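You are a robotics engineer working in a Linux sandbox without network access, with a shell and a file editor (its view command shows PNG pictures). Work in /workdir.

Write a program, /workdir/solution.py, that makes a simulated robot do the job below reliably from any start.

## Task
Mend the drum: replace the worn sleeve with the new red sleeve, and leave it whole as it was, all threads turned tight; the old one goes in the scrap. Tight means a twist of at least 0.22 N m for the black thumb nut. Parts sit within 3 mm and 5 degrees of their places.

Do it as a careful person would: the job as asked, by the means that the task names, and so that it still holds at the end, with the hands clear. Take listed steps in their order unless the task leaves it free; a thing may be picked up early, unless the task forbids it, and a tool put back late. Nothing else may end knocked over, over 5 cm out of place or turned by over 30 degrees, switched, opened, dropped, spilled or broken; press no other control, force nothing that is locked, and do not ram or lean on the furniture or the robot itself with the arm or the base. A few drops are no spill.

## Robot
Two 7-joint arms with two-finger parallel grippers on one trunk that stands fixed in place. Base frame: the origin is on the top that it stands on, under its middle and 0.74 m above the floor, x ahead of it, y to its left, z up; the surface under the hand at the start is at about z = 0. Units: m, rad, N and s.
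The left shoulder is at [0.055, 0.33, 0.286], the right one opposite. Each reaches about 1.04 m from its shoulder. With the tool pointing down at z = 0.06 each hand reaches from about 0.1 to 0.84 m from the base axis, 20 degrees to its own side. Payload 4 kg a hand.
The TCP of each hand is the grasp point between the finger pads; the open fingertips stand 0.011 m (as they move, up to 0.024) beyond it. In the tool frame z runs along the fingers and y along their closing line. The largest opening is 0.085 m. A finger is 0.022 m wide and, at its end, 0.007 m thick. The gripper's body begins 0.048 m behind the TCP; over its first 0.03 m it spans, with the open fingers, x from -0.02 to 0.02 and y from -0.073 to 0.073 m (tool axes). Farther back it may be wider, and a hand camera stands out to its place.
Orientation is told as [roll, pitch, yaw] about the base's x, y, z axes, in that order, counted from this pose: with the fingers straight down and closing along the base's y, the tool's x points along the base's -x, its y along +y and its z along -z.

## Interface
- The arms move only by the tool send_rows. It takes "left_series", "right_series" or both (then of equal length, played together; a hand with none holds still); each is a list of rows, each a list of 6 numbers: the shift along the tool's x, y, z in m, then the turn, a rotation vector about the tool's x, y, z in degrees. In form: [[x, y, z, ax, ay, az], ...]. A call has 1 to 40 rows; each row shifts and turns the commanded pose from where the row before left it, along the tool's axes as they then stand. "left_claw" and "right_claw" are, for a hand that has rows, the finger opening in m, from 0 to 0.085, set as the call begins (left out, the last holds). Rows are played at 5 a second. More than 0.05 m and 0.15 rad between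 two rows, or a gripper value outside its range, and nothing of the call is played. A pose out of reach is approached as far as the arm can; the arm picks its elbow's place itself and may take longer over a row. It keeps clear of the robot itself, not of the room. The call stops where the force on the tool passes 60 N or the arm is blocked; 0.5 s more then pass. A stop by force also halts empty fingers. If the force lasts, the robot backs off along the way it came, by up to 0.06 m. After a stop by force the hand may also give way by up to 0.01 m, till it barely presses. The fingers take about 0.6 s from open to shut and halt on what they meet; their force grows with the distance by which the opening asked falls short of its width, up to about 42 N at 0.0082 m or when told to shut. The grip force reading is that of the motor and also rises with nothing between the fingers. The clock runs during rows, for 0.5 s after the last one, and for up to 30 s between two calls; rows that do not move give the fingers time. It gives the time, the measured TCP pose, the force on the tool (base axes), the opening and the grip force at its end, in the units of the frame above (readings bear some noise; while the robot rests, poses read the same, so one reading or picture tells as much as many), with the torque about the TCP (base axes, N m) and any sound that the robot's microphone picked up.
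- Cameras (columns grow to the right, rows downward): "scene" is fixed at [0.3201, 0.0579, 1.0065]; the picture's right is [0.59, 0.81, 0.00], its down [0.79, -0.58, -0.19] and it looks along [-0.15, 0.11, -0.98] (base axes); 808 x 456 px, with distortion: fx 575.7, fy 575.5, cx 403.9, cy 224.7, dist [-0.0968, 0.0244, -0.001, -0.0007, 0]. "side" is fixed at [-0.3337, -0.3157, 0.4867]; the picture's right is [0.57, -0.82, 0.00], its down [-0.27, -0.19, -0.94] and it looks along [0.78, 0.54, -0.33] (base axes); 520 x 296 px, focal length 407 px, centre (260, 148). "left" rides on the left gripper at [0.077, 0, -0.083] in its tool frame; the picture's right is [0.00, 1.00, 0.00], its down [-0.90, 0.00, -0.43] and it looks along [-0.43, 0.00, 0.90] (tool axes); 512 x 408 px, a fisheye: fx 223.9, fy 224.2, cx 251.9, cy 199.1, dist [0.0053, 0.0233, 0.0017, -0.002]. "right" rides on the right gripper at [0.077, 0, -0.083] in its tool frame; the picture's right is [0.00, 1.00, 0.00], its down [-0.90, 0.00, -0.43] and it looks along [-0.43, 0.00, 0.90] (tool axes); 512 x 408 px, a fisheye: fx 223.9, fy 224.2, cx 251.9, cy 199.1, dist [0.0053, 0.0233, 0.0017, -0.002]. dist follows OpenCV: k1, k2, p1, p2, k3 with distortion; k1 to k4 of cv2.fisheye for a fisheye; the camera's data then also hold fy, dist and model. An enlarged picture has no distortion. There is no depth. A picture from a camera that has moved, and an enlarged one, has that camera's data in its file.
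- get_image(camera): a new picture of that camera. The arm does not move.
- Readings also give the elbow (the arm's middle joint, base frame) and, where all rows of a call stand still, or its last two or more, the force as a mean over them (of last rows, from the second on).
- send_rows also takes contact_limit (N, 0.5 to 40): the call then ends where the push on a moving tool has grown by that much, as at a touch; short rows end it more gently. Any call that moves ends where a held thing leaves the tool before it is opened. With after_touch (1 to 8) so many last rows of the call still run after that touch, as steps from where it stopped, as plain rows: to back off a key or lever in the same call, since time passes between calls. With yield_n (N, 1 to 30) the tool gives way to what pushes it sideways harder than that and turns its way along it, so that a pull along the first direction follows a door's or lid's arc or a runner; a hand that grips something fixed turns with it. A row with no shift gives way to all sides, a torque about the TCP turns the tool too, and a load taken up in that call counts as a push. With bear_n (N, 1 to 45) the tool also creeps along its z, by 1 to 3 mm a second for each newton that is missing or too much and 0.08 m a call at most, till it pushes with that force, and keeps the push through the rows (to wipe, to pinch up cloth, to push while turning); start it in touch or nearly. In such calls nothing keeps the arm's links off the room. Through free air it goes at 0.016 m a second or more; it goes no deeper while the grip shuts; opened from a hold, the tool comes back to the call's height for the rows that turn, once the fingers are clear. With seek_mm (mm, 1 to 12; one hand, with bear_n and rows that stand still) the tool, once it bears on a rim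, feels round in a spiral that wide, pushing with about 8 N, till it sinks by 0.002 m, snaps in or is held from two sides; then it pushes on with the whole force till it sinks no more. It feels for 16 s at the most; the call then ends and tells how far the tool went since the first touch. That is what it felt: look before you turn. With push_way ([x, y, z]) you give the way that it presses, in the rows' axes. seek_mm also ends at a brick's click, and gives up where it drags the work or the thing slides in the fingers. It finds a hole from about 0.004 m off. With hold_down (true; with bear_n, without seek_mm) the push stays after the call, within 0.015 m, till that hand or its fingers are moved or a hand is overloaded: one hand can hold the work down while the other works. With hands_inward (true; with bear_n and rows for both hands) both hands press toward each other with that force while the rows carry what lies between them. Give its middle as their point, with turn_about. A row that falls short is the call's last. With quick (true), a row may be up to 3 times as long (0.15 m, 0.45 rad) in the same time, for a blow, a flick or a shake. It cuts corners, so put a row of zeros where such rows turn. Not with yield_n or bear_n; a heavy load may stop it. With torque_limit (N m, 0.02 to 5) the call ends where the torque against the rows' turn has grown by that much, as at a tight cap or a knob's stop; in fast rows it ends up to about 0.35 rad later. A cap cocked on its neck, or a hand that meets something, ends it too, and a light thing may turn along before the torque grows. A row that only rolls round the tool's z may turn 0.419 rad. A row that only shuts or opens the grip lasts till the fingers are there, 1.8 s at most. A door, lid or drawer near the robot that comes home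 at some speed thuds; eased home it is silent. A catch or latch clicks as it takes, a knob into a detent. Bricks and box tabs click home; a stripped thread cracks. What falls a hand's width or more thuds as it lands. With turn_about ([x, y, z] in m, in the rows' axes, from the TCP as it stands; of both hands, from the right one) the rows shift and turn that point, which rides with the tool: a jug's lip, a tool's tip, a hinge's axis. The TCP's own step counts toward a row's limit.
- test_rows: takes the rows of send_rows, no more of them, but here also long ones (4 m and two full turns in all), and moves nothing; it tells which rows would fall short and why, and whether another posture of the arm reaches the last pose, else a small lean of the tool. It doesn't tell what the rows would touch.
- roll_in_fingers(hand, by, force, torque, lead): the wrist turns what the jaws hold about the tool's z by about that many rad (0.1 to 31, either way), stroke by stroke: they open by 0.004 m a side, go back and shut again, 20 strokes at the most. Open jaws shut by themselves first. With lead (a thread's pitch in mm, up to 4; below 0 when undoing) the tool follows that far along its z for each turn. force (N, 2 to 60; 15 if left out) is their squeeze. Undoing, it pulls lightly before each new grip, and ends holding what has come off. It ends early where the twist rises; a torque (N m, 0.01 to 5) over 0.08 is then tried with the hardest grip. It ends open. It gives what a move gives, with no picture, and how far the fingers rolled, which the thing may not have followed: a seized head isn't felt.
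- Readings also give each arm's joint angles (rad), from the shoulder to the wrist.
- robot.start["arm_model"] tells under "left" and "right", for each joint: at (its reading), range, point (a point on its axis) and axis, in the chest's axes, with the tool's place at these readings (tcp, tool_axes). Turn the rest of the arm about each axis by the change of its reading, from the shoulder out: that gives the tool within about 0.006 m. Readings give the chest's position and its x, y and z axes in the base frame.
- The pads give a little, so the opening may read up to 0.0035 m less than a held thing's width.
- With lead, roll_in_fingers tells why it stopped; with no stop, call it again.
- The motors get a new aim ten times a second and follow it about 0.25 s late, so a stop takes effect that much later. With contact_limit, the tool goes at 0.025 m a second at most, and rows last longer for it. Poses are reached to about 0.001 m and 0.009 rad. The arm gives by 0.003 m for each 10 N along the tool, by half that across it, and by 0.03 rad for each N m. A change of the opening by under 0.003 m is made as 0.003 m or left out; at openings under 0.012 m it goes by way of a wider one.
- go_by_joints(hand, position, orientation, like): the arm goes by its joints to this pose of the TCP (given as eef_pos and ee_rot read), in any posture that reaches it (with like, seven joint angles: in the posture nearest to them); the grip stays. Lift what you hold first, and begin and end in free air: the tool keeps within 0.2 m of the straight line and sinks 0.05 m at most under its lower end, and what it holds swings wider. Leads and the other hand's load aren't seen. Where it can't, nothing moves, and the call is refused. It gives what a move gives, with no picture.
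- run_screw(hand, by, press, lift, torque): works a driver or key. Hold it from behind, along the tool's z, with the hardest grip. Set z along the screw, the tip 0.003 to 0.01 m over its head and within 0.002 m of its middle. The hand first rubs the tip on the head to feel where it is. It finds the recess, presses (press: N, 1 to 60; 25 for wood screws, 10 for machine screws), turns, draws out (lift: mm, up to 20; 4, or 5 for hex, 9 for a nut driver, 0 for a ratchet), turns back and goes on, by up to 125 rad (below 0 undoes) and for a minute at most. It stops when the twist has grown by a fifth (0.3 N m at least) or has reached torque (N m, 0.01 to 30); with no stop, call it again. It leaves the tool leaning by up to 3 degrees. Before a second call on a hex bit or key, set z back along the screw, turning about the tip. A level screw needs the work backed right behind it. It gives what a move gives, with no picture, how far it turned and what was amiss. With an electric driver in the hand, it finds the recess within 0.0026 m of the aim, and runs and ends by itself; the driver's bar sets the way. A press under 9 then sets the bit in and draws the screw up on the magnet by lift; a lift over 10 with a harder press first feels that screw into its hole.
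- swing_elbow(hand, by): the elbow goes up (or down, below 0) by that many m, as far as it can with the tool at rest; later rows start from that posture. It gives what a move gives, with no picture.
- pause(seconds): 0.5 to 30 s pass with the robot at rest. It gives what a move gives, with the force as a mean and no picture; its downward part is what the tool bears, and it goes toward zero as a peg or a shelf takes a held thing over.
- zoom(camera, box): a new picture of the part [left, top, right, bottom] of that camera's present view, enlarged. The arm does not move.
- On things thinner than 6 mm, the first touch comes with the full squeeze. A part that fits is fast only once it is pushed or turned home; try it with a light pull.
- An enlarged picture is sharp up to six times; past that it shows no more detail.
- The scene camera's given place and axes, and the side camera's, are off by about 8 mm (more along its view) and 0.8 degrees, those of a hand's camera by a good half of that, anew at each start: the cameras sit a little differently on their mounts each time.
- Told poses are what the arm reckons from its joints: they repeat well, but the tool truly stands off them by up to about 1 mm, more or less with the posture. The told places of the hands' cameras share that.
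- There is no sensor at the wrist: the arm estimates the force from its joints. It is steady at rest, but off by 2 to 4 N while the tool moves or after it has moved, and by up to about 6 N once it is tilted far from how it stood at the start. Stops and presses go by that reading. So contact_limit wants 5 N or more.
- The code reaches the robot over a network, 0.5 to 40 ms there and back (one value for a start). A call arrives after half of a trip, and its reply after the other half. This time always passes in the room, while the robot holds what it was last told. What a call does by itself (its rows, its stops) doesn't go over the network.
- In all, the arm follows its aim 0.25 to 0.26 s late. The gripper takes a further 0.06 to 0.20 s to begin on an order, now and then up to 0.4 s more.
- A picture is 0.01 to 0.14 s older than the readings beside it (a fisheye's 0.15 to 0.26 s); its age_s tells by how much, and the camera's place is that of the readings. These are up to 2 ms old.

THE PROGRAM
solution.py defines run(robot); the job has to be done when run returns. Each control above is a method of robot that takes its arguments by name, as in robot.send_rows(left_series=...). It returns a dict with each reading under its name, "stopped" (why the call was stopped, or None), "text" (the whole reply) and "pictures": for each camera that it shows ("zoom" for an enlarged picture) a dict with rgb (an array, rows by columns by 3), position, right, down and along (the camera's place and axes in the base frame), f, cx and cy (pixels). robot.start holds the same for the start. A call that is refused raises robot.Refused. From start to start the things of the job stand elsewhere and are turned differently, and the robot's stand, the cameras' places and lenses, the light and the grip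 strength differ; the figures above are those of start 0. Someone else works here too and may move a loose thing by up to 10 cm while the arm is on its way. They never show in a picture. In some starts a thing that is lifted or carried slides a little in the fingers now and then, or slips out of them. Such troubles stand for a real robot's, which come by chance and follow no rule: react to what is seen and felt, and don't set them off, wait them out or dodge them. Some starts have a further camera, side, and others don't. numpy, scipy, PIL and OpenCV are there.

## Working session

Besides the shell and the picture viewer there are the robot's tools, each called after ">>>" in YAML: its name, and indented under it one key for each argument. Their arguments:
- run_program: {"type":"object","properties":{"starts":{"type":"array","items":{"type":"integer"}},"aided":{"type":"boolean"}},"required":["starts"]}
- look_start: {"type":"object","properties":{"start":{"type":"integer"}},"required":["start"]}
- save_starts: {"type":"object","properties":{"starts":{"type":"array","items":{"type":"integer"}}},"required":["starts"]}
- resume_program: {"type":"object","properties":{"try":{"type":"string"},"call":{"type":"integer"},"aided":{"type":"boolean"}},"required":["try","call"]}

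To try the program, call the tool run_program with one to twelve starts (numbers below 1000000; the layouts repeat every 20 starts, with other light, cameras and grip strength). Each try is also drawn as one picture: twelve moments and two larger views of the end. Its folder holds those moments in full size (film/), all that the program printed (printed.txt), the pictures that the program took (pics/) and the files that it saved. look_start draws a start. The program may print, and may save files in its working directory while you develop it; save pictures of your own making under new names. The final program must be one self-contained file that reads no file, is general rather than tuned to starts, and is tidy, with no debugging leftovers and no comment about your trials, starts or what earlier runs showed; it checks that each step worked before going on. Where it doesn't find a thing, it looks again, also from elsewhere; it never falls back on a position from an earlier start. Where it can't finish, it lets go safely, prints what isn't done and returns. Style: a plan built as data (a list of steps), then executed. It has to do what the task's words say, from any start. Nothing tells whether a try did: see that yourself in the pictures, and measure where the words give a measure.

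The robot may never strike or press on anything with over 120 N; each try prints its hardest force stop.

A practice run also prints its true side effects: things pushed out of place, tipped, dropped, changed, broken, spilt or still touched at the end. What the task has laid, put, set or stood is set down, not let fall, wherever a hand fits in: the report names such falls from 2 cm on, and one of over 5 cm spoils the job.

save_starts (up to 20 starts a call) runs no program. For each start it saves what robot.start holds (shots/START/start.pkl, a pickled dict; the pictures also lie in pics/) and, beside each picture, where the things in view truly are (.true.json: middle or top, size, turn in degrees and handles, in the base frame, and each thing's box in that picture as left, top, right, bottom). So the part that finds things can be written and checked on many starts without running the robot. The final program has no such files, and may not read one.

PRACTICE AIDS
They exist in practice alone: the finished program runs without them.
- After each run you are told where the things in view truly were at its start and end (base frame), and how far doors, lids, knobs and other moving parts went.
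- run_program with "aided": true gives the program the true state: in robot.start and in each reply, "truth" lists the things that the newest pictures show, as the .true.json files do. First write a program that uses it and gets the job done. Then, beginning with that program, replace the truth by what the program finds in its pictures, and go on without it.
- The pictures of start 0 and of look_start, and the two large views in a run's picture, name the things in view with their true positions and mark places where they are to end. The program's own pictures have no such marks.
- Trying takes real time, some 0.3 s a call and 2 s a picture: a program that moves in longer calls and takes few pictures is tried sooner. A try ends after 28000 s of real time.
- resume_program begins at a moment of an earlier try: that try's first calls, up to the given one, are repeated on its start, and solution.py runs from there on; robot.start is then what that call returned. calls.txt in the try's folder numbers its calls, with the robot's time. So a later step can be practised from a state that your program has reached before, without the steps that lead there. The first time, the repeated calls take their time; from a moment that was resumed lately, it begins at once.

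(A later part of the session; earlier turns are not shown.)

```bash
cd /workdir; python3 -c "
import json,glob,pickle
for s in range(20):
    th={}
    for f in glob.glob(f'shots/{s}/pics/*.true.json'):
        d=json.load(open(f))
        for t in d['things']:
            th[t['name']]=t
    st=pickle.load(open(f'shots/{s}/start.pkl','rb'))
    g=lambda n:(th[n]['centre'][:2],th[n]['yaw']) if n in th else None
    print(s, 'L',st['left_eef_pos'],st['left_ee_rot'][2], 'R',st['right_eef_pos'],st['right_ee_rot'][2], len(st['pictures']),'drum',g('worn sleeve'),'red',g('red sleeve'),'green',g('wide green sleeve'),'tray',g('scrap tray'),'leaf',g('leaflet'), st['arm_model']['left']['point'][1], st['chest position'])
"
python3 -c "
import cv2,numpy as np
for name,cams,n in (('a','scene',3),('b','right',4),('c','left',4)):
    ims=[cv2.imread(f'shots/{s}/pics/000_{cams}.png') for s in range(20)]
    for s,i in enumerate(ims): cv2.putText(i,str(s),(10,30),0,1,(0,255,255),2)
    ims=[cv2.resize(i,(ims[0].shape[1]*3//4,ims[0].shape[0]*3//4),interpolation=cv2.INTER_AREA) for i in ims]
    while len(ims)%n: ims.append(np.zeros_like(ims[0]))
    cv2.imwrite(f'/tmp/{name}.png',np.vstack([np.hstack(ims[i:i+n]) for i in range(0,len(ims),n)]))
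"
```

```text
0 L [0.2778, 0.3657, 0.3862] 0.001 R [0.375, 0.0331, 0.3509] 0.002 4 drum ([0.325, 0.16], -90.0) red ([0.267, -0.014], -16.0) green ([0.365, -0.06], 90.0) tray ([0.276, 0.341], -98.0) leaf ([0.558, 0.075], -94.0) [0.0546, 0.3298, 0.0] [-0.0, 0.0001, 0.2858]
1 L [0.3551, 0.2926, 0.3488] 0.0 R [0.3762, -0.0152, 0.3899] 0.0 4 drum ([0.325, 0.11], -90.0) red ([0.306, -0.016], -146.0) green ([0.365, -0.11], 90.0) tray ([0.379, 0.298], -91.0) leaf ([0.566, 0.143], -87.0) [0.0546, 0.3296, 0.0] [0.0, -0.0001, 0.2858]
2 L [0.3304, 0.32, 0.3185] 0.0 R [0.4597, -0.0146, 0.363] 0.0 4 drum ([0.275, 0.11], -90.0) red ([0.261, -0.033], 10.0) green ([0.315, -0.11], 90.0) tray ([0.194, 0.262], -81.0) leaf ([0.469, 0.046], -93.0) [0.0549, 0.3283, 0.0] [-0.0001, 0.0001, 0.2858]
3 L [0.3579, 0.2893, 0.3909] 0.0 R [0.3728, -0.0472, 0.3286] 0.002 4 drum ([0.375, 0.11], -90.0) red ([0.389, -0.017], -15.0) green ([0.415, -0.11], 90.0) tray ([0.303, 0.306], -53.0) leaf ([0.599, 0.048], -89.0) [0.0642, 0.3333, 0.0] [-0.0001, -0.0001, 0.2859]
4 L [0.3089, 0.3408, 0.4223] 0.002 R [0.3754, -0.024, 0.3158] 0.0 4 drum ([0.325, 0.11], -90.0) red ([0.339, -0.034], 134.0) green ([0.365, -0.11], 90.0) tray ([0.242, 0.279], -54.0) leaf ([0.568, 0.13], -92.0) [0.0547, 0.3311, 0.0] [0.0001, -0.0001, 0.286]
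5 L [0.3399, 0.3095, 0.3967] 0.0 R [0.46, 0.0079, 0.3597] 0.002 4 drum ([0.375, 0.16], -90.0) red ([0.324, -0.038], 106.0) green ([0.415, -0.06], 90.0) tray ([0.382, 0.339], -71.0) leaf ([0.572, 0.075], -90.0) [0.0652, 0.3313, 0.0] [-0.0, 0.0002, 0.2859]
6 L [0.3351, 0.3139, 0.4115] 0.0 R [0.4578, -0.0475, 0.3685] -0.002 4 drum ([0.375, 0.11], -90.0) red ([0.257, 0.042], 23.0) green ([0.415, -0.11], 90.0) tray ([0.317, 0.258], -78.0) leaf ([0.573, 0.015], -89.0) [0.0546, 0.3302, 0.0] [0.0002, -0.0, 0.2856]
7 L [0.4061, 0.3613, 0.3899] -0.002 R [0.3747, -0.032, 0.409] 0.0 4 drum ([0.325, 0.11], -90.0) red ([0.36, 0.003], -40.0) green ([0.365, -0.11], 90.0) tray ([0.254, 0.247], -89.0) leaf ([0.556, 0.037], -93.0) [0.0559, 0.3266, 0.0] [-0.0, -0.0001, 0.2857]
8 L [0.2733, 0.3699, 0.3515] -0.002 R [0.3724, 0.0546, 0.3399] 0.0 4 drum ([0.325, 0.11], -90.0) red ([0.245, 0.163], 160.0) green ([0.365, -0.11], 90.0) tray ([0.383, 0.285], -78.0) leaf ([0.575, 0.096], -89.0) [0.0551, 0.3322, 0.0] [-0.0, 0.0001, 0.2859]
9 L [0.3247, 0.3258, 0.3431] 0.0 R [0.4554, -0.0637, 0.3828] 0.0 4 drum ([0.375, 0.11], -90.0) red ([0.241, -0.092], -67.0) green ([0.415, -0.11], 90.0) tray ([0.301, 0.288], -75.0) leaf ([0.62, 0.168], -87.0) [0.0546, 0.3301, 0.0] [-0.0, -0.0001, 0.2859]
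10 L [0.2933, 0.3547, 0.3467] 0.0 R [0.376, 0.0086, 0.292] 0.0 4 drum ([0.375, 0.11], -90.0) red ([0.203, 0.09], -52.0) green ([0.415, -0.11], 90.0) tray ([0.355, 0.279], -91.0) leaf ([0.587, 0.062], -87.0) [0.0549, 0.3284, 0.0] [0.0001, 0.0, 0.2857]
11 L [0.4536, 0.0743, 0.3548] -0.002 R [0.3234, -0.1921, 0.3939] 0.0 4 drum ([0.202, -0.046], -135.0) red ([0.222, -0.141], 99.0) green ([0.074, -0.23], 45.0) tray ([0.257, 0.12], -103.0) leaf ([0.362, -0.216], -134.0) [0.062, 0.335, 0.0] [-0.0, 0.0, 0.2858]
12 L [0.4041, 0.3635, 0.3233] 0.0 R [0.3756, -0.0269, 0.2916] 0.002 4 drum ([0.375, 0.11], -90.0) red ([0.175, 0.033], -15.0) green ([0.415, -0.11], 90.0) tray ([0.279, 0.233], -72.0) leaf ([0.575, 0.066], -91.0) [0.0558, 0.3266, 0.0] [-0.0001, -0.0, 0.2859]
13 L [0.3592, 0.1116, 0.3788] 0.002 R [0.3362, -0.1702, 0.4177] 0.002 4 drum ([0.202, -0.046], -135.0) red ([0.054, -0.112], -42.0) green None tray ([0.251, 0.153], -160.0) leaf ([0.36, -0.134], -143.0) [0.0615, 0.3352, 0.0] [0.0, -0.0, 0.2856]
14 L [0.369, 0.0739, 0.4089] 0.0 R [0.3027, -0.2233, 0.4219] 0.0 4 drum ([0.202, -0.046], -135.0) red ([0.174, -0.159], -133.0) green ([0.074, -0.23], 45.0) tray ([0.232, 0.12], -119.0) leaf ([0.42, -0.14], -132.0) [0.0637, 0.3339, 0.0] [0.0001, 0.0003, 0.2858]
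15 L [0.3953, 0.3728, 0.4127] 0.0 R [0.3761, 0.0064, 0.292] 0.0 4 drum ([0.275, 0.11], -90.0) red ([0.092, -0.077], 151.0) green ([0.315, -0.11], 90.0) tray ([0.232, 0.307], -107.0) leaf ([0.455, 0.178], -88.0) [0.0614, 0.3352, 0.0] [0.0001, 0.0, 0.2859]
16 L [0.4148, 0.3511, 0.4082] 0.0 R [0.3695, -0.0703, 0.3898] 0.002 4 drum ([0.375, 0.11], -90.0) red ([0.281, -0.065], 130.0) green ([0.415, -0.11], 90.0) tray ([0.292, 0.254], -74.0) leaf ([0.63, 0.023], -90.0) [0.0623, 0.3348, 0.0] [-0.0001, 0.0001, 0.2857]
17 L [0.352, 0.1327, 0.3442] -0.002 R [0.4066, -0.2144, 0.3479] 0.0 4 drum ([0.202, -0.046], -135.0) red ([0.09, -0.064], -152.0) green None tray ([0.332, 0.115], -126.0) leaf ([0.351, -0.199], -132.0) [0.061, 0.3353, 0.0] [0.0001, -0.0, 0.2858]
18 L [0.3122, 0.3374, 0.405] -0.002 R [0.3745, 0.0377, 0.3766] 0.0 4 drum ([0.275, 0.11], -90.0) red ([0.232, 0.014], 40.0) green ([0.315, -0.11], 90.0) tray ([0.21, 0.259], -94.0) leaf ([0.5, 0.032], -89.0) [0.0551, 0.3323, 0.0] [-0.0001, -0.0001, 0.2859]
19 L [0.319, 0.3309, 0.3352] 0.002 R [0.373, 0.0506, 0.3532] 0.0 4 drum ([0.375, 0.11], -90.0) red ([0.404, 0.238], -14.0) green ([0.415, -0.11], 90.0) tray ([0.282, 0.299], -79.0) leaf ([0.576, 0.028], -89.0) [0.0549, 0.3282, 0.0] [0.0001, -0.0, 0.286]
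```

View /tmp/a.png

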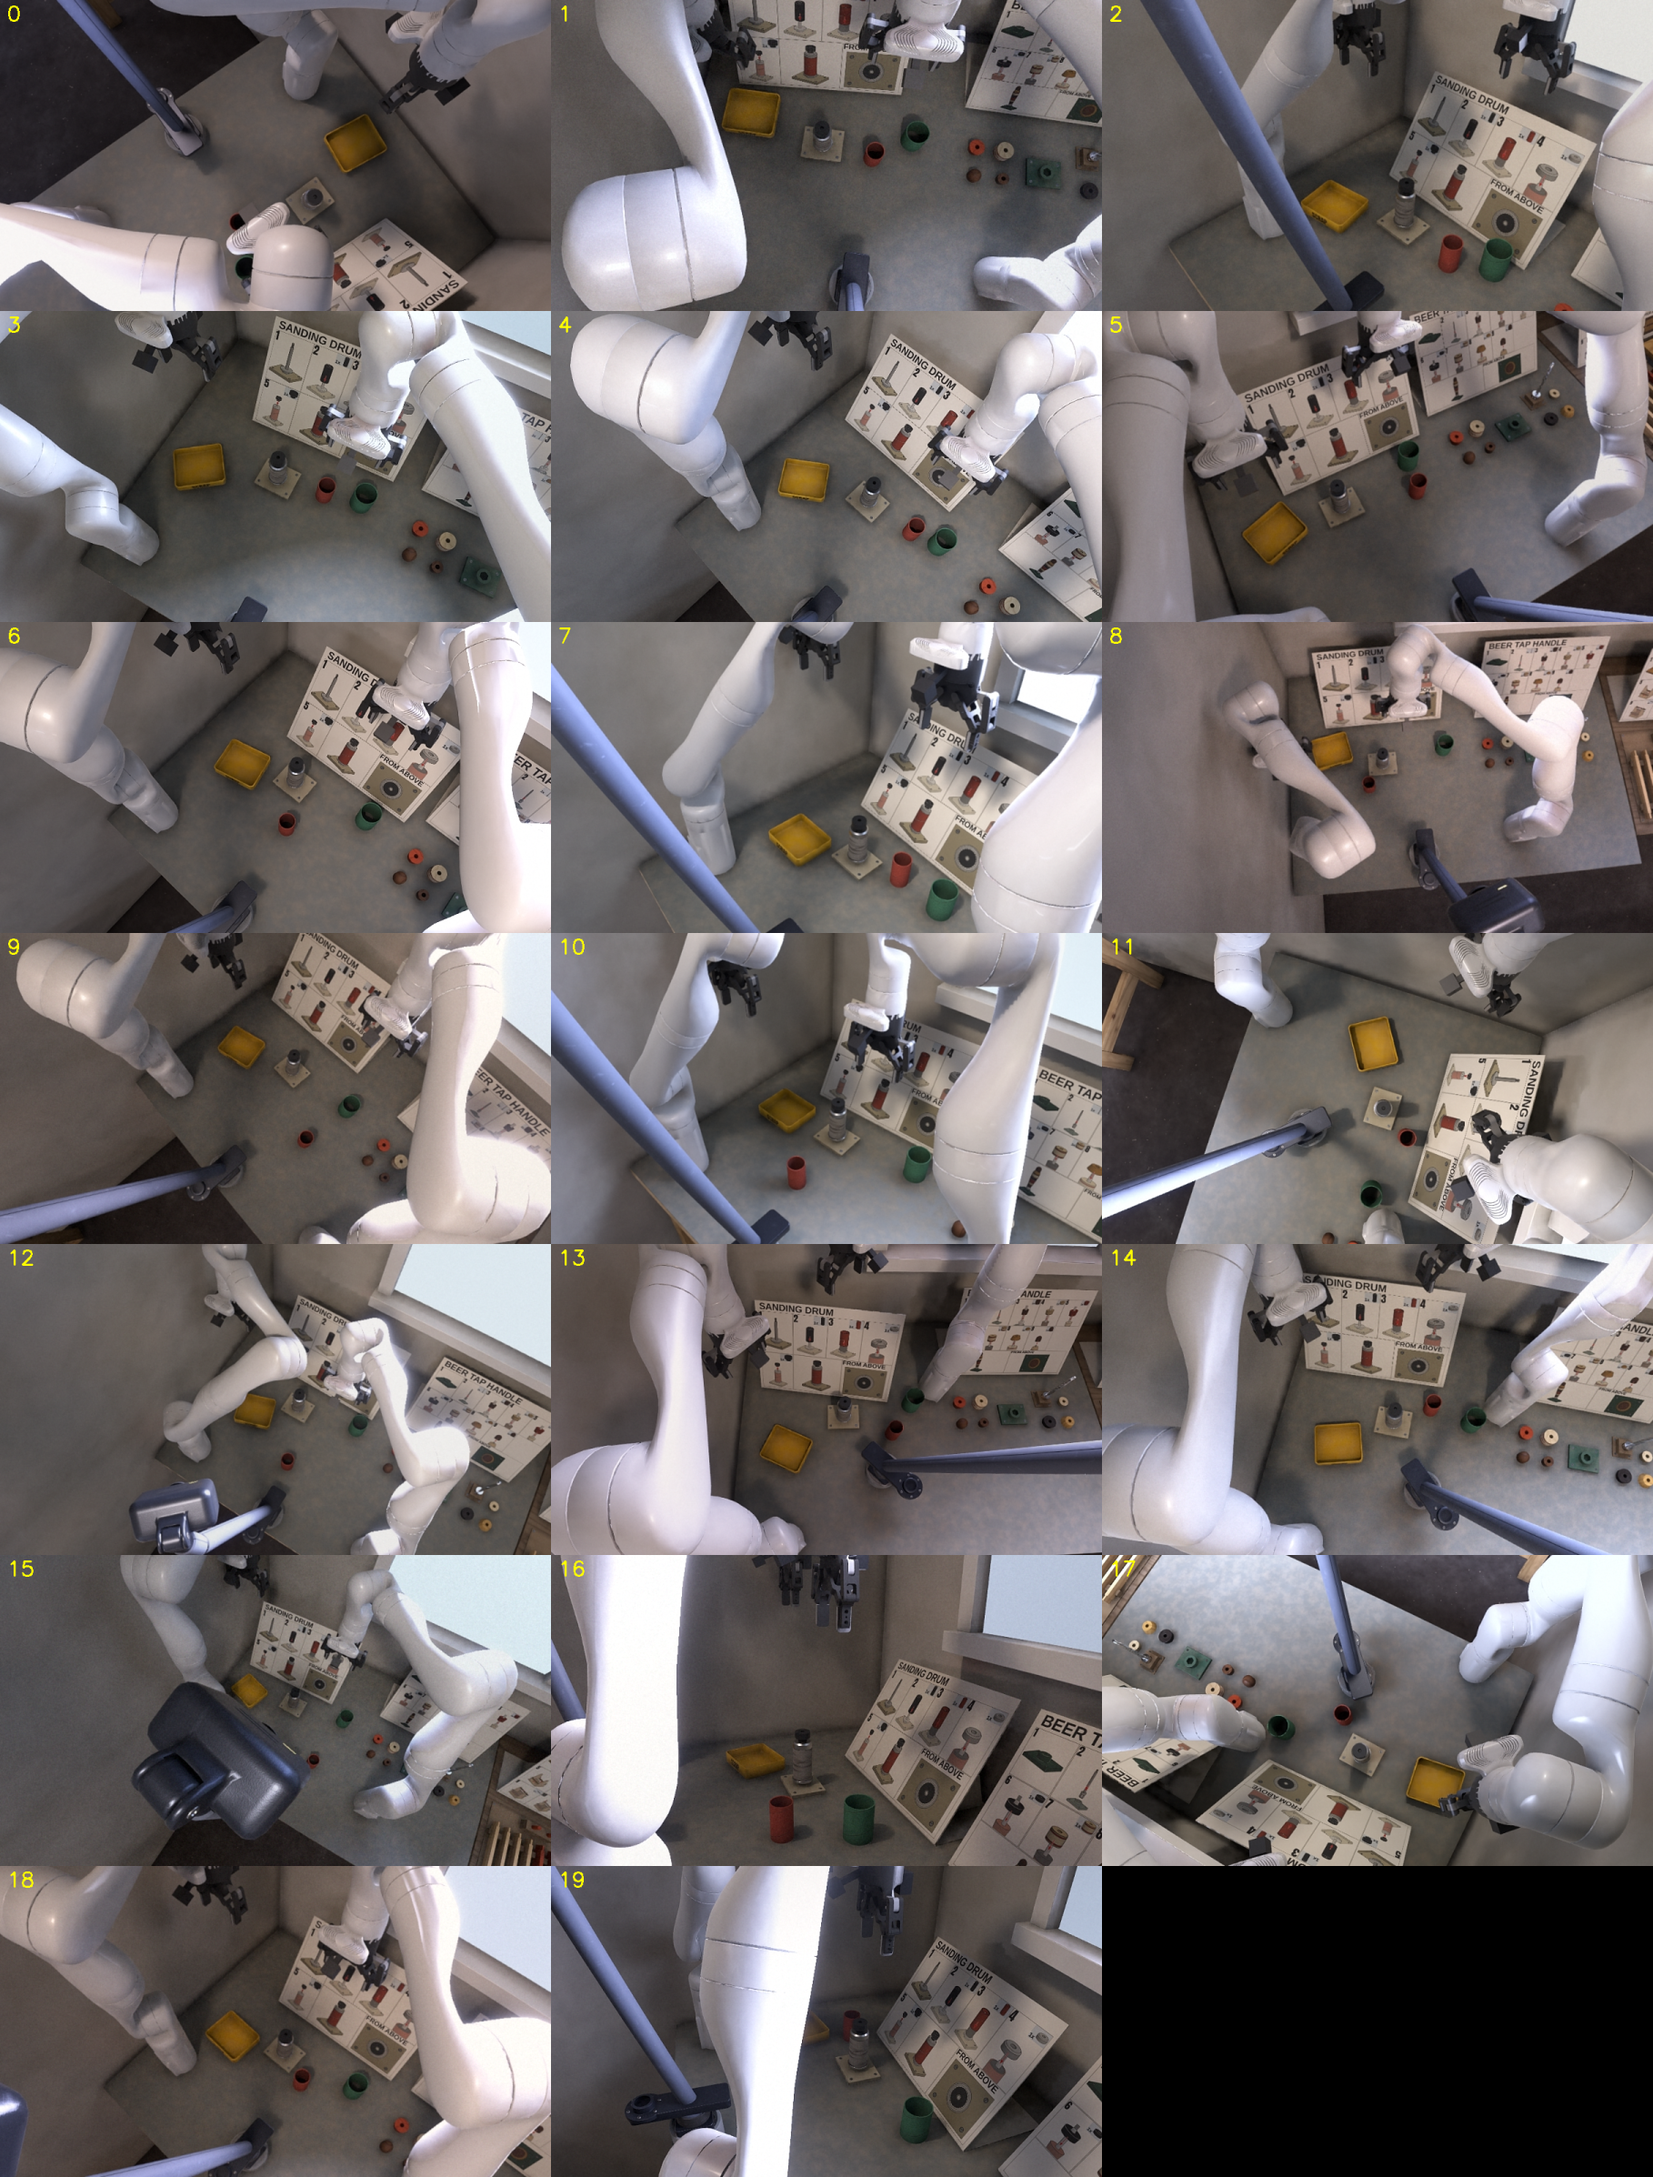

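View /tmp/b.png

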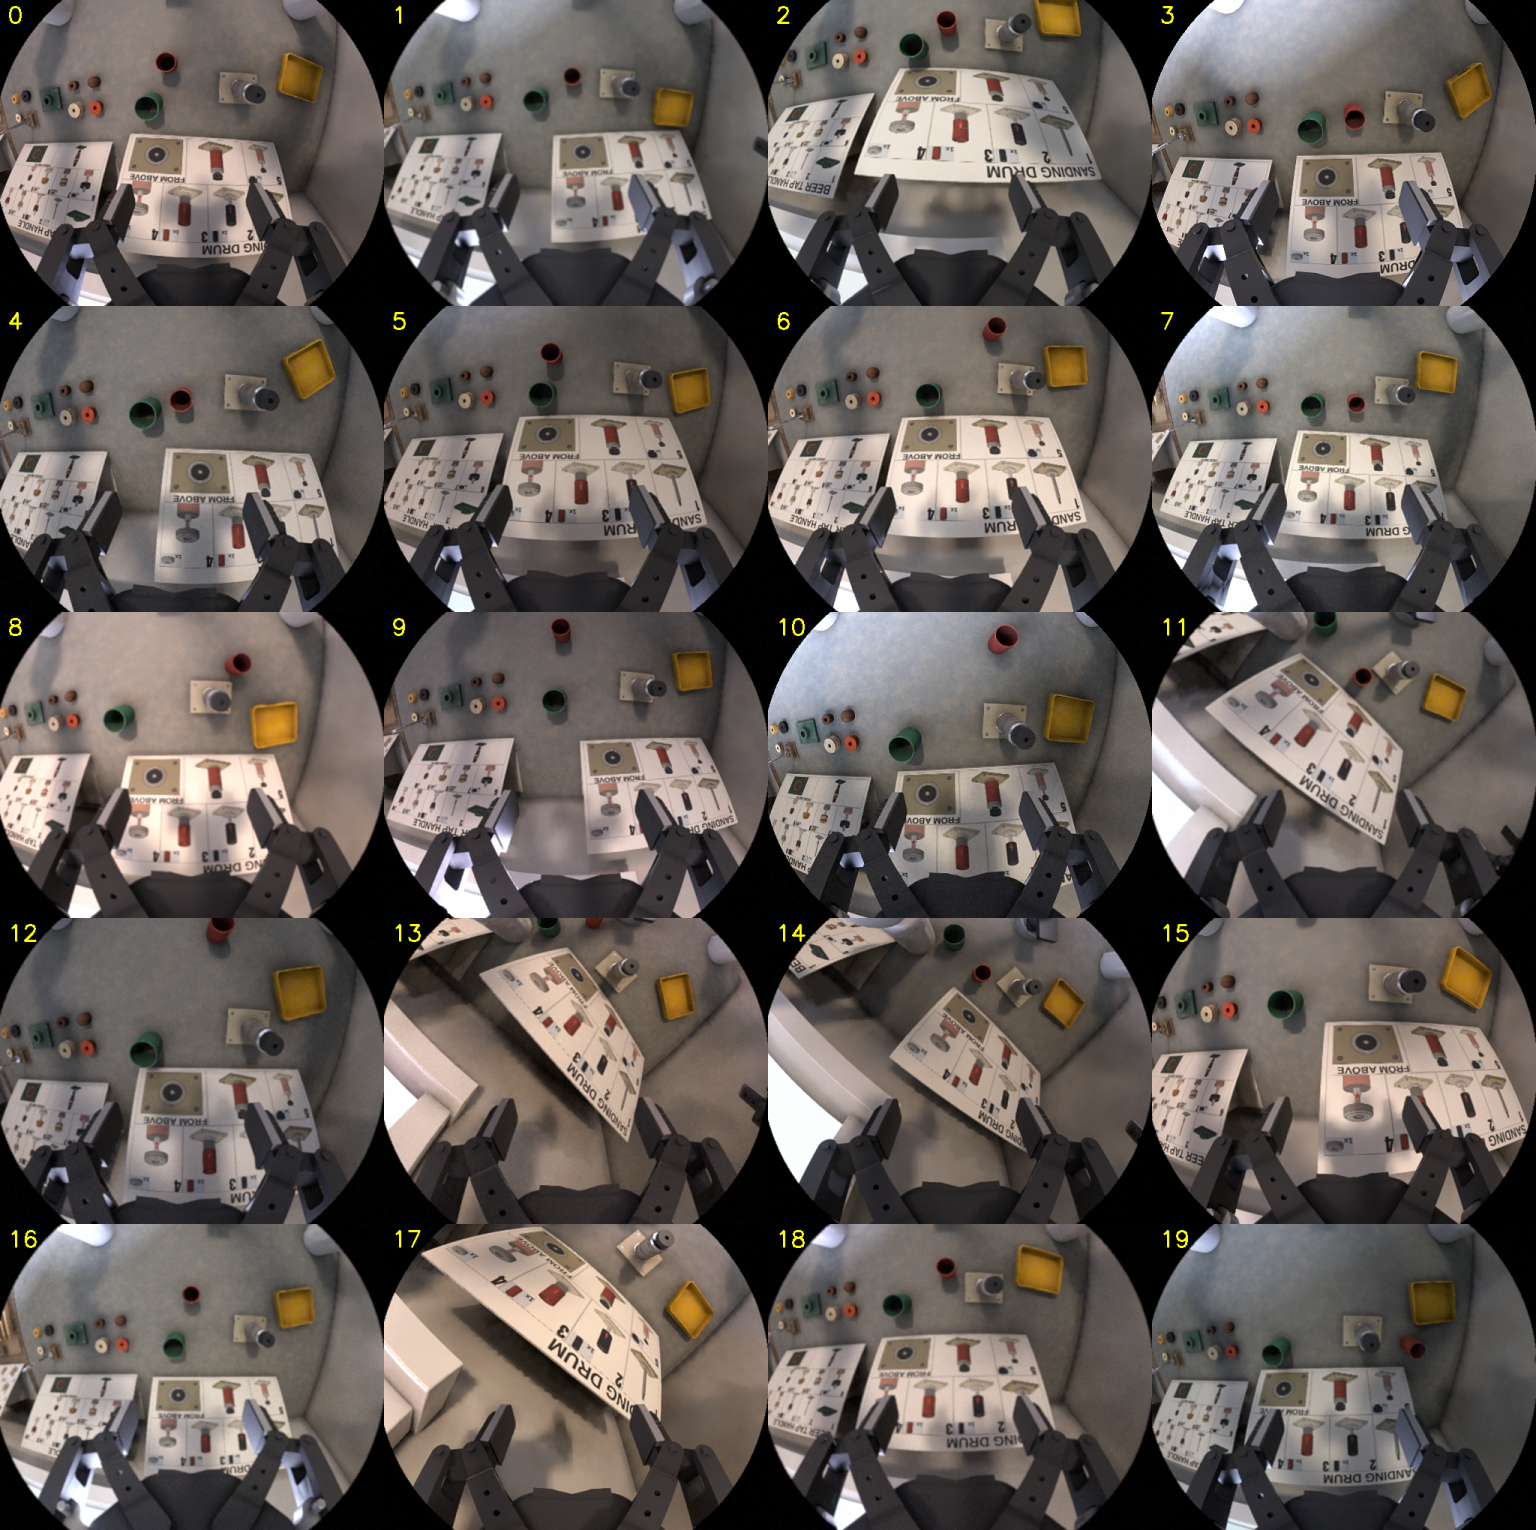

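```bash
mkdir -p /workdir/dev; cd /workdir; cat > dev/base.py <<'EOF'
import numpy as np, cv2, pickle
from scipy.spatial.transform import Rotation as Rot
R0 = np.diag([-1.0, 1.0, -1.0])
def ori(yaw=0.0, pitch=0.0, roll=0.0):
    return Rot.from_euler('z', yaw).as_matrix() @ Rot.from_euler('xy', [roll, pitch]).as_matrix() @ R0
class Arm:
    def __init__(s, robot, hand):
        s.robot=robot; s.hand=hand; s.last=robot.start
        s.sync()
    def read(s,k): return np.array(s.last[f'{s.hand}_{k}'])
    def sync(s):
        s.p=s.read('eef_pos'); s.R=Rot.from_euler('xyz',s.read('ee_rot')).as_matrix()@R0
    def rows(s,p,R,step=0.03,turn=0.14):
        rv=Rot.from_matrix(s.R.T@R).as_rotvec()
        n=max(1,int(np.ceil(max(np.linalg.norm(p-s.p)/step,np.linalg.norm(rv)/turn))))
        out=[]
        for i in range(n):
            Ri=s.R@Rot.from_rotvec(rv*i/n).as_matrix()
            out.append([float(v) for v in list(Ri.T@(p-s.p)/n)+list(np.degrees(rv/n))])
        return out
    def send(s,rows,claw=None,**kw):
        a={f'{s.hand}_series':rows}
        if claw is not None: a[f'{s.hand}_claw']=claw
        s.last=s.robot.send_rows(**a,**kw)
        return s.last
    def move(s,p=None,R=None,claw=None,step=0.03,turn=0.14,hold=0,**kw):
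        p=s.p if p is None else np.array(p,float); R=s.R if R is None else R
        rows=s.rows(p,R,step,turn)+[[0]*6]*hold
        for i in range(0,len(rows),40):
            r=s.send(rows[i:i+40],claw,**kw)
            if r['stopped']:
                s.sync(); return r
        s.p,s.R=p,R
        return r
    def show(s,tag=''):
        r=s.last
        print(tag,'t',r['time'],'pos',s.read('eef_pos'),'rot',s.read('ee_rot'),'F',s.read('force'),'T',s.read('ft_torque'),'w',s.read('grip_width'),'gf',s.read('grasp_force'),'q',s.read('joint angles'),'stopped',r['stopped'])
def project(cam,P):
    P=np.atleast_2d(P)-cam['position']
    x,y,z=P@cam['right'],P@cam['down'],P@cam['along']
    m=cam.get('model'); d=cam.get('dist')
    if m=='fisheye':
        r=np.hypot(x,y); t=np.arctan2(r,z); t2=t*t
        k=t*(1+t2*(d[0]+t2*(d[1]+t2*(d[2]+t2*d[3]))))/np.maximum(r,1e-12)
        a,b=x*k,y*k
    else:
        a,b=x/z,y/z
        if m=='radial':
            r2=a*a+b*b; k=1+r2*(d[0]+r2*(d[1]+r2*d[4]))
            a,b=a*k+2*d[2]*a*b+d[3]*(r2+2*a*a), b*k+d[2]*(r2+2*b*b)+2*d[3]*a*b
    return np.stack([cam['f']*a+cam['cx'],cam.get('fy',cam['f'])*b+cam['cy']],-1)
def zoom_at(robot,camname,cam,P,half):
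    u,v=project(cam,P)[0]
    return robot.zoom(camera=camname,box=[int(u-half),int(v-half*0.8),int(u+half),int(v+half*0.8)])
EOF
cat > dev/e1.py <<'EOF'
def run(robot):
    T={t['name']:t for t in robot.start['truth']} if isinstance(robot.start['truth'],list) else robot.start['truth']
    print(robot.start['truth'])
    print([m for m in dir(robot) if not m.startswith('_')])
    A=Arm(robot,'right')
    d=np.array([0.325,0.11,0])
    r=A.move([0.33,0.10,0.30],ori(0)); print(r['text']); print(r.keys(), r['pictures'].keys())
    cam=robot.get_image(camera='right')['pictures']['right']
    for P,h in (([0.53,0.24,0.19],50),([0.53,0.14,0.19],50),([0.53,0.04,0.19],50),([0.48,0.24,0.06],45),([0.48,0.14,0.06],45),([0.48,0.04,0.06],45),([0.325,0.11,0.1],45)):
        r=zoom_at(robot,'right',cam,P,h)
    print(r['text']); print({k:(v.shape if k=='rgb' else v) for k,v in r['pictures']['zoom'].items()})
    r=A.move([0.24,0.11,0.16],ori(0,-0.5)); A.show()
    cam=robot.get_image(camera='right')['pictures']['right']
    zoom_at(robot,'right',cam,[0.325,0.11,0.08],80)
    zoom_at(robot,'right',cam,[0.325,0.11,0.115],40)
    zoom_at(robot,'right',cam,[0.306,-0.016,0.04],60)
    r=A.move([0.22,0.11,0.09],ori(0,-0.8)); A.show()
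    cam=robot.get_image(camera='right')['pictures']['right']
    zoom_at(robot,'right',cam,[0.325,0.11,0.07],80)
    zoom_at(robot,'right',cam,[0.325,0.11,0.115],40)
    for P,h in (([0.56,0.24,0.19],40),([0.56,0.14,0.19],40),([0.56,0.02,0.19],40)):
        r=zoom_at(robot,'right',cam,P,h)
EOF
cat dev/base.py dev/e1.py > solution.py
```

```text
(no output)
```

>>> run_program:
  starts: [1]
  aided: true

```text
start 1: the program ran to its end; ended at 6 s after 21 calls; force stops 0; side effects: none; picture: runs/002_start1/film.png
truly, at the start (base frame, m): red sleeve middle [0.306, -0.016, 0.038], turned -146.0 degrees; clamp washer middle [0.325, 0.11, 0.107], turned -90.0 degrees; black thumb nut middle [0.325, 0.11, 0.125], turned -90.0 degrees; worn sleeve middle [0.325, 0.11, 0.062], turned -90.0 degrees; scrap top [0.379, 0.298, 0.004], turned -91.0 degrees; scrap tray middle [0.379, 0.298, 0.015], turned -91.0 degrees; wide green sleeve middle [0.365, -0.11, 0.038], turned 90.0 degrees; leaflet middle [0.566, 0.143, 0.133], turned -87.0 degrees
truly, at the end (base frame, m): red sleeve middle [0.306, -0.016, 0.038], turned -146.0 degrees; clamp washer middle [0.325, 0.11, 0.107], turned -90.0 degrees; black thumb nut middle [0.325, 0.11, 0.125], turned -90.0 degrees; worn sleeve middle [0.325, 0.11, 0.062], turned -90.0 degrees; scrap top [0.379, 0.298, 0.004], turned -91.0 degrees; scrap tray middle [0.379, 0.298, 0.015], turned -91.0 degrees; wide green sleeve middle [0.365, -0.11, 0.038], turned 90.0 degrees; leaflet middle [0.566, 0.143, 0.133], turned -87.0 degrees; domed knob middle [0.295, -0.27, 0.016], turned 90.0 degrees; red cone ring middle [0.365, -0.27, 0.012], turned -90.0 degrees
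 [0.325, 0.11, 0.062], 'size': [0.043, 0.043, 0.075], 'yaw': -90.0, 'tilt': 0, 'foot_top_z': [0.024, 0.099]}, {'name': 'scrap', 'top': [0.379, 0.298, 0.004], 'size': [0.12, 0.1], 'yaw': -91.0}, {'name': 'scrap tray', 'centre': [0.379, 0.298, 0.015], 'size': [0.13, 0.11, 0.03], 'yaw': -91.0, 'tilt': 0, 'foot_top_z': [0.0, 0.03]}, {'name': 'wide green sleeve', 'centre': [0.365, -0.11, 0.038], 'size': [0.056, 0.056, 0.075], 'yaw': 90.0, 'tilt': 0, 'foot_top_z': [0.0, 0.075]}, {'name': 'leaflet', 'centre': [0.566, 0.143, 0.133], 'size': [0.42, 0.193, 0.265], 'yaw': -87.0, 'tilt': 0, 'foot_top_z': [0.0, 0.265]}]
['Refused', 'start']
time: 1.8
left_eef_pos: [0.3551, 0.2926, 0.3488]
left_ee_rot: [0.0, -0.002, 0.0]
left_force: [0.1, 0.1, 0.0]
left_ft_torque: [-0.01, 0.02, 0.0]
left_grip_width: 0.0851
left_grasp_force: 0.1
left_joint angles: [-1.653, -0.353, -1.297, 1.731, -0.34, 1.511, -2.749]
left_elbow: [0.0621, 0.1789, 0.6788]
right_eef_pos: [0.3295, 0.101, 0.2989]
right_ee_rot: [-0.004, 0.0, 0.0]
right_force: [-0.9, -0.5, 1.5]
right_ft_torque: [0.02, -0.22, 0.04]
right_grip_width: 0.0851
right_grasp_force: 0.1
right_joint angles: [0.967, 0.494, -0.075, 1.232, 0.038, 1.419, 2.103]
right_elbow: [0.178, -0.1689, 0.6568]
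right joints allow a turn about the tool's z of: [5.934, -1.047]
chest position: [0.0, -0.0001, 0.2858]
chest axes: [[1.0, 0.0, 0.0], [0.0, 1.0, 0.0], [0.0, 0.0, 1.0]]
dict_keys(['stopped', 'text', 'time', 'left_eef_pos', 'left_ee_rot', 'left_force', 'left_ft_torque', 'left_grip_width', 'left_grasp_force', 'left_joint angles', 'left_elbow', 'right_eef_pos', 'right_ee_rot', 'right_force', 'right_ft_torque', 'right_grip_width', 'right_grasp_force', 'right_joint angles', 'right_elbow', "right joints allow a turn about the tool's z of", 'chest position', 'chest axes', 'truth', 'pictures']) dict_keys([])
5.37 times; it has an f, cx and cy of its own
{'position': array([0.252 , 0.1004, 0.3826]), 'right': array([ 0.0012,  1.    , -0.0016]), 'down': array([ 9.031e-01, -3.000e-04,  4.294e-01]), 'along': array([ 0.4294, -0.002 , -0.9031]), 'f': 1203.1, 'cx': 214.2, 'cy': 500.4, 'age_s': 0.205, 'rgb': (512, 512, 3)}
 t 3.8 pos [0.2395 0.1105 0.16  ] rot [ 0.005 -0.501 -0.005] F [-1. -2.  1.] T [ 0.25 -0.08  0.18] w 0.0851 gf 0.1 q [1.578 0.531 0.117 1.803 0.599 0.853 1.25 ] stopped None
 t 5.5 pos [0.2204 0.1101 0.0899] rot [ 0.005 -0.799 -0.005] F [-0.8 -1.4  0.9] T [0.   0.13 0.23] w 0.0851 gf 0.0 q [1.829 0.787 0.18  1.876 0.942 0.866 0.675] stopped None
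```

```bash
cd /workdir; ls runs/002_start1 runs/002_start1/pics; cat runs/002_start1/calls.txt | head -30
cat > dev/mont.py <<'EOF'
import sys,cv2,numpy as np
def mont(files,out,n=3,w=512):
    ims=[]
    for f in files:
        i=cv2.imread(f) if isinstance(f,str) else f
        s=w/i.shape[1]
        i=cv2.resize(i,None,fx=s,fy=s,interpolation=cv2.INTER_AREA if s<1 else cv2.INTER_CUBIC)
        if isinstance(f,str): cv2.putText(i,'/'.join(f.split('/')[-3:]).replace('/pics','')[:-4],(4,14),0,0.45,(0,255,255),1)
        ims.append(i)
    h=max(i.shape[0] for i in ims)
    ims=[np.pad(i,((0,h-i.shape[0]),(0,w-i.shape[1]),(0,0))) for i in ims]
    while len(ims)%n: ims.append(np.zeros_like(ims[0]))
    cv2.imwrite(out,np.vstack([np.hstack(ims[i:i+n]) for i in range(0,len(ims),n)]))
if __name__=='__main__':
    mont(sys.argv[4:],sys.argv[1],int(sys.argv[2]),int(sys.argv[3]))
EOF
python3 dev/mont.py /tmp/a.png 4 480 $(ls runs/002_start1/pics/*.png | grep -v 000_)
```

```text
runs/002_start1:
calls.txt
film
film.png
pics
printed.txt
solution.py

runs/002_start1/pics:
000_left.json
000_left.png
000_right.json
000_right.png
000_scene.json
000_scene.png
000_side.json
000_side.png
002_right.json
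002_right.png
003_zoom.json
003_zoom.png
004_zoom.json
004_zoom.png
005_zoom.json
005_zoom.png
006_zoom.json
006_zoom.png
007_zoom.json
007_zoom.png
008_zoom.json
008_zoom.png
009_zoom.json
009_zoom.png
011_right.json
011_right.png
012_zoom.json
012_zoom.png
013_zoom.json
013_zoom.png
014_zoom.json
014_zoom.png
017_right.json
017_right.png
018_zoom.json
018_zoom.png
019_zoom.json
019_zoom.png
020_zoom.json
020_zoom.png
021_zoom.json
021_zoom.png
022_zoom.json
022_zoom.png
1 1.8 s send_rows
2 1.8 s get_image
3 1.8 s zoom
4 1.9 s zoom
5 1.9 s zoom
6 1.9 s zoom
7 2.0 s zoom
8 2.0 s zoom
9 2.1 s zoom
10 3.8 s send_rows
11 3.9 s get_image
12 3.9 s zoom
13 3.9 s zoom
14 4.0 s zoom
15 5.5 s send_rows
16 5.6 s get_image
17 5.6 s zoom
18 5.6 s zoom
19 5.7 s zoom
20 5.7 s zoom
21 5.8 s zoom
```

View /tmp/a.png

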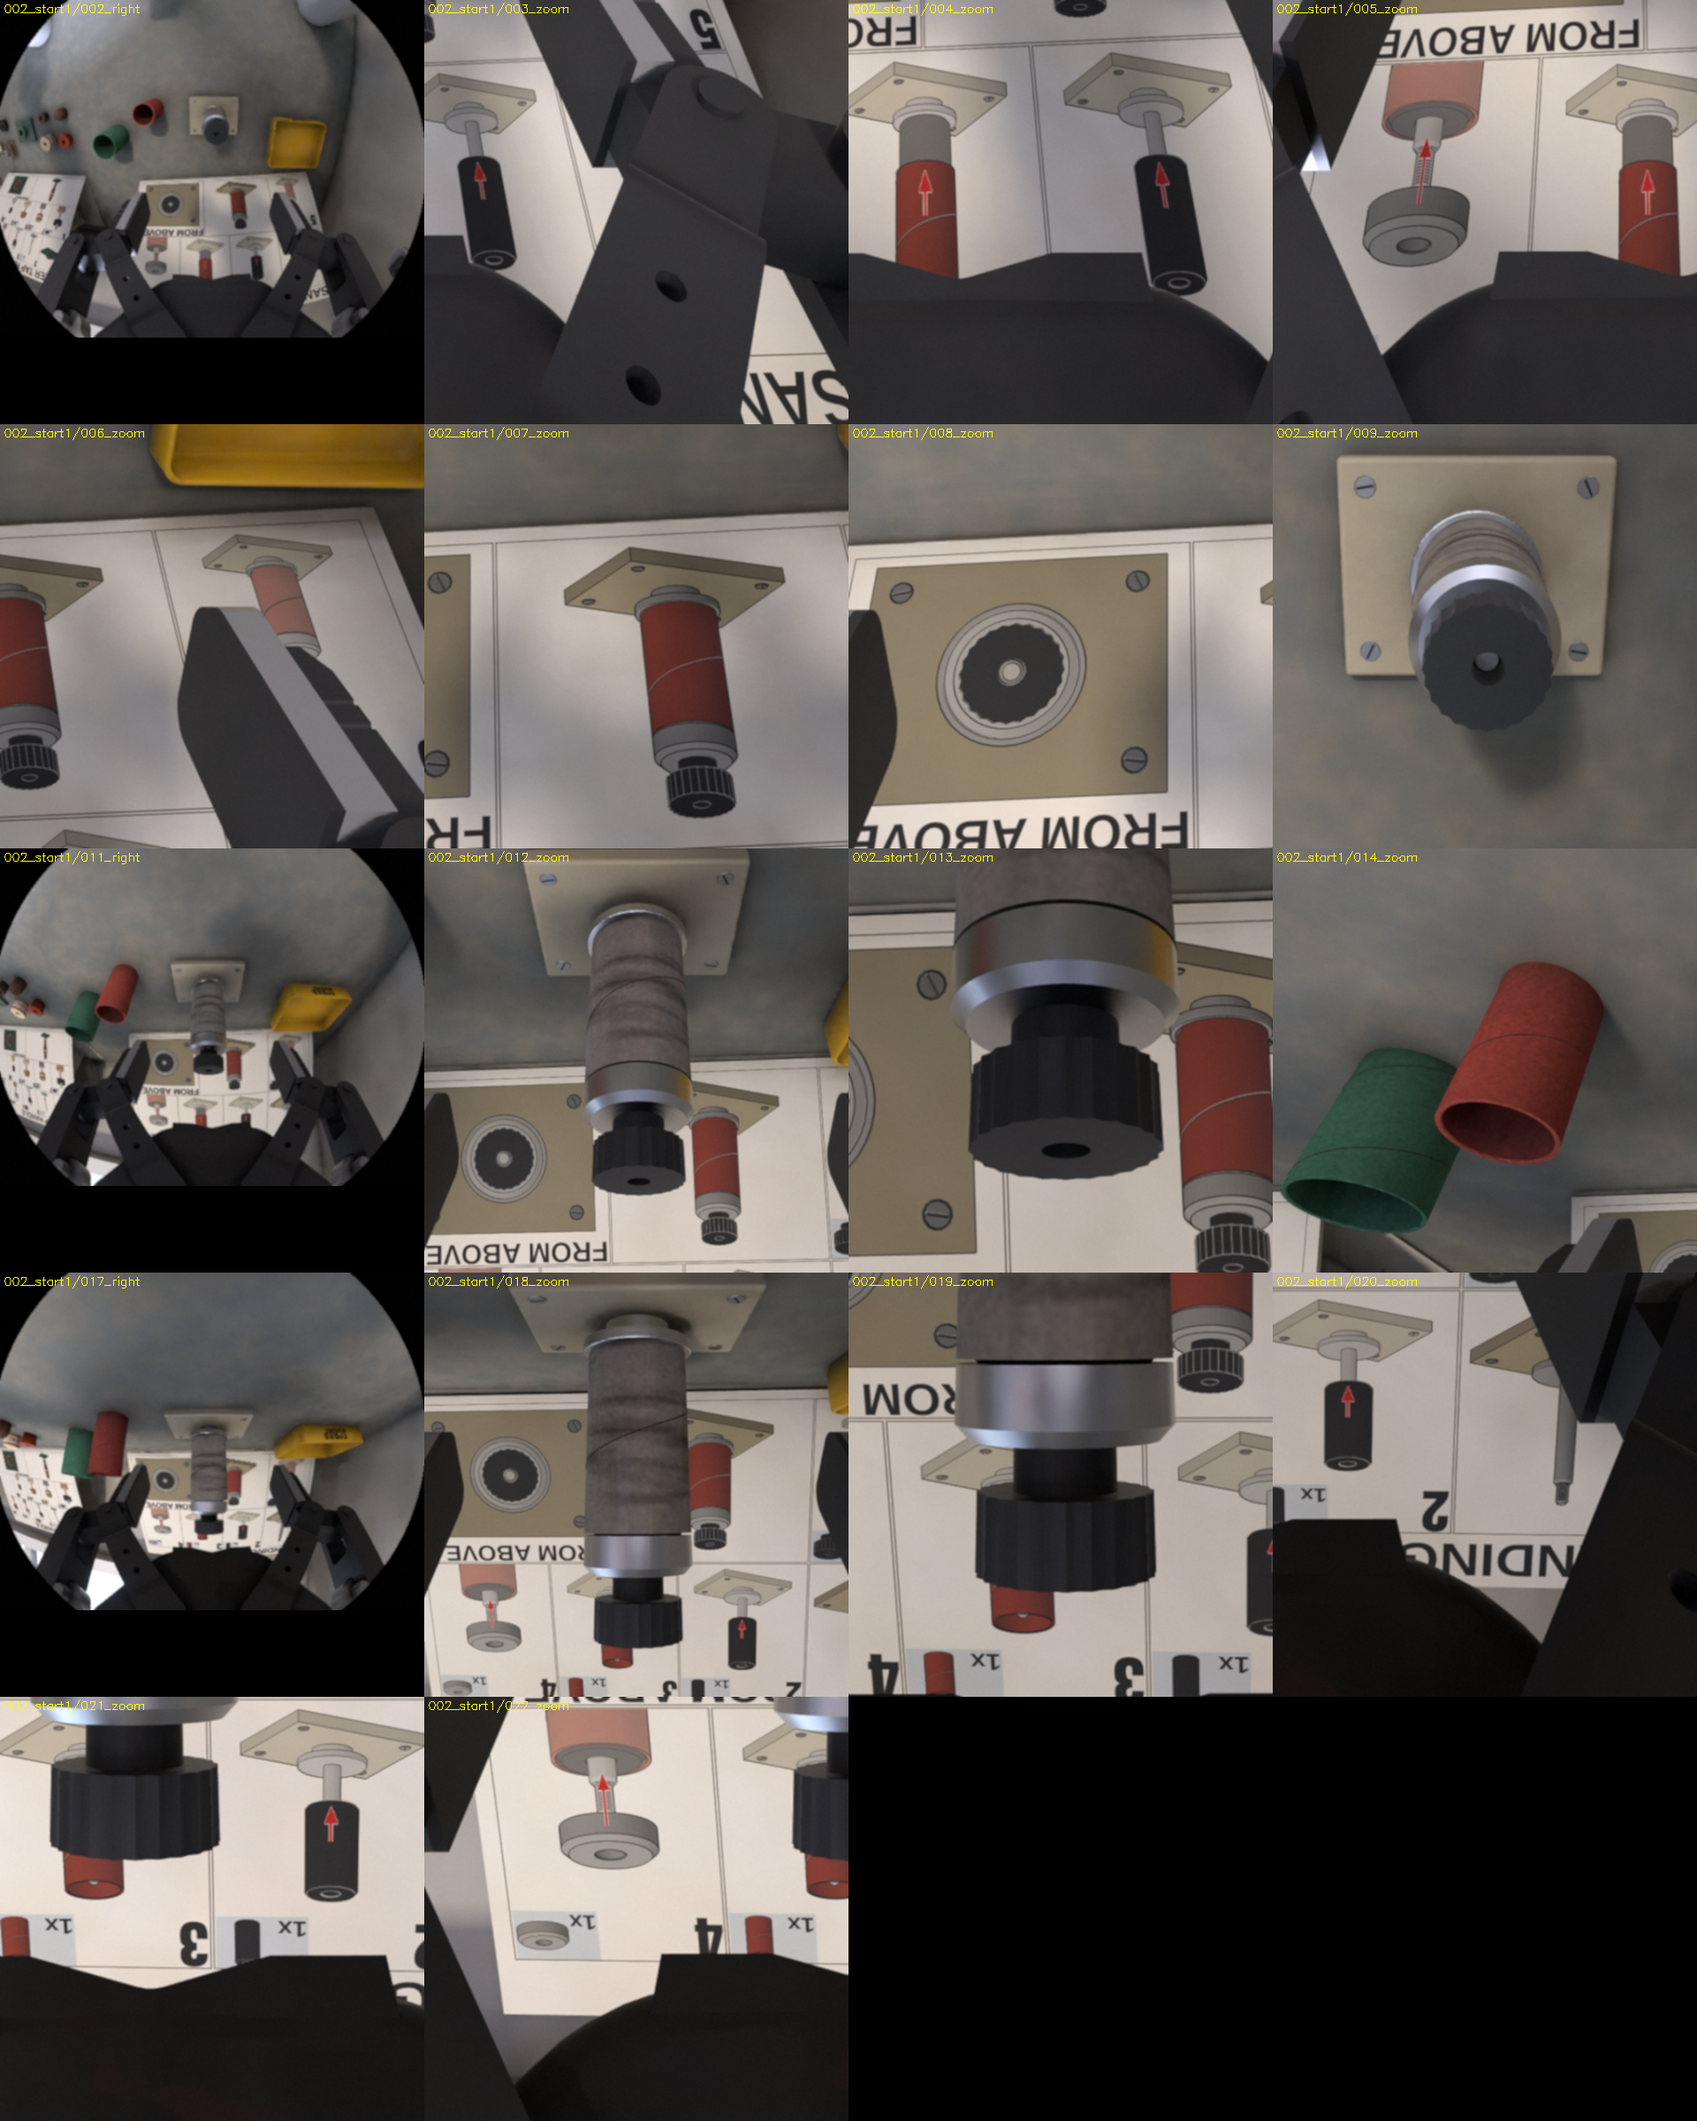

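```bash
cd /workdir; cat > dev/e2.py <<'EOF'
def truth(r): return {t['name']:t for t in r['truth']}
def run(robot):
    T=truth(robot.start)
    A=Arm(robot,'right')
    d=np.array(T['worn sleeve']['centre']); d[2]=0
    up=lambda z,b=d: np.array([b[0],b[1],z])
    A.move(up(0.22),ori(0),hold=1); A.show('above')
    A.move(up(0.141),claw=0.055,hold=2); A.show('at nut')
    cam=robot.get_image(camera='right')['pictures']['right']
    zoom_at(robot,'right',cam,up(0.13),70)
    r=A.send([[0]*6]*4,claw=0.0); A.show('shut')
    zoom_at(robot,'right',cam,up(0.13),70)
    cs=robot.start['pictures']['side']
    zoom_at(robot,'side',cs,up(0.13),40)
    for i in range(4):
        r=A.last=robot.roll_in_fingers(hand='right',by=-12.0,force=40,lead=-1.25)
        print(r['text']); print(r.keys())
        r=zoom_at(robot,'side',cs,up(0.13),40)
        print(truth(r).get('black thumb nut'))
        if A.read('grip_width')<0.036: break
    cam=robot.get_image(camera='right')['pictures']['right']
    zoom_at(robot,'right',cam,up(0.14),70)
EOF
cat dev/base.py dev/e2.py > solution.py
```

```text
(no output)
```

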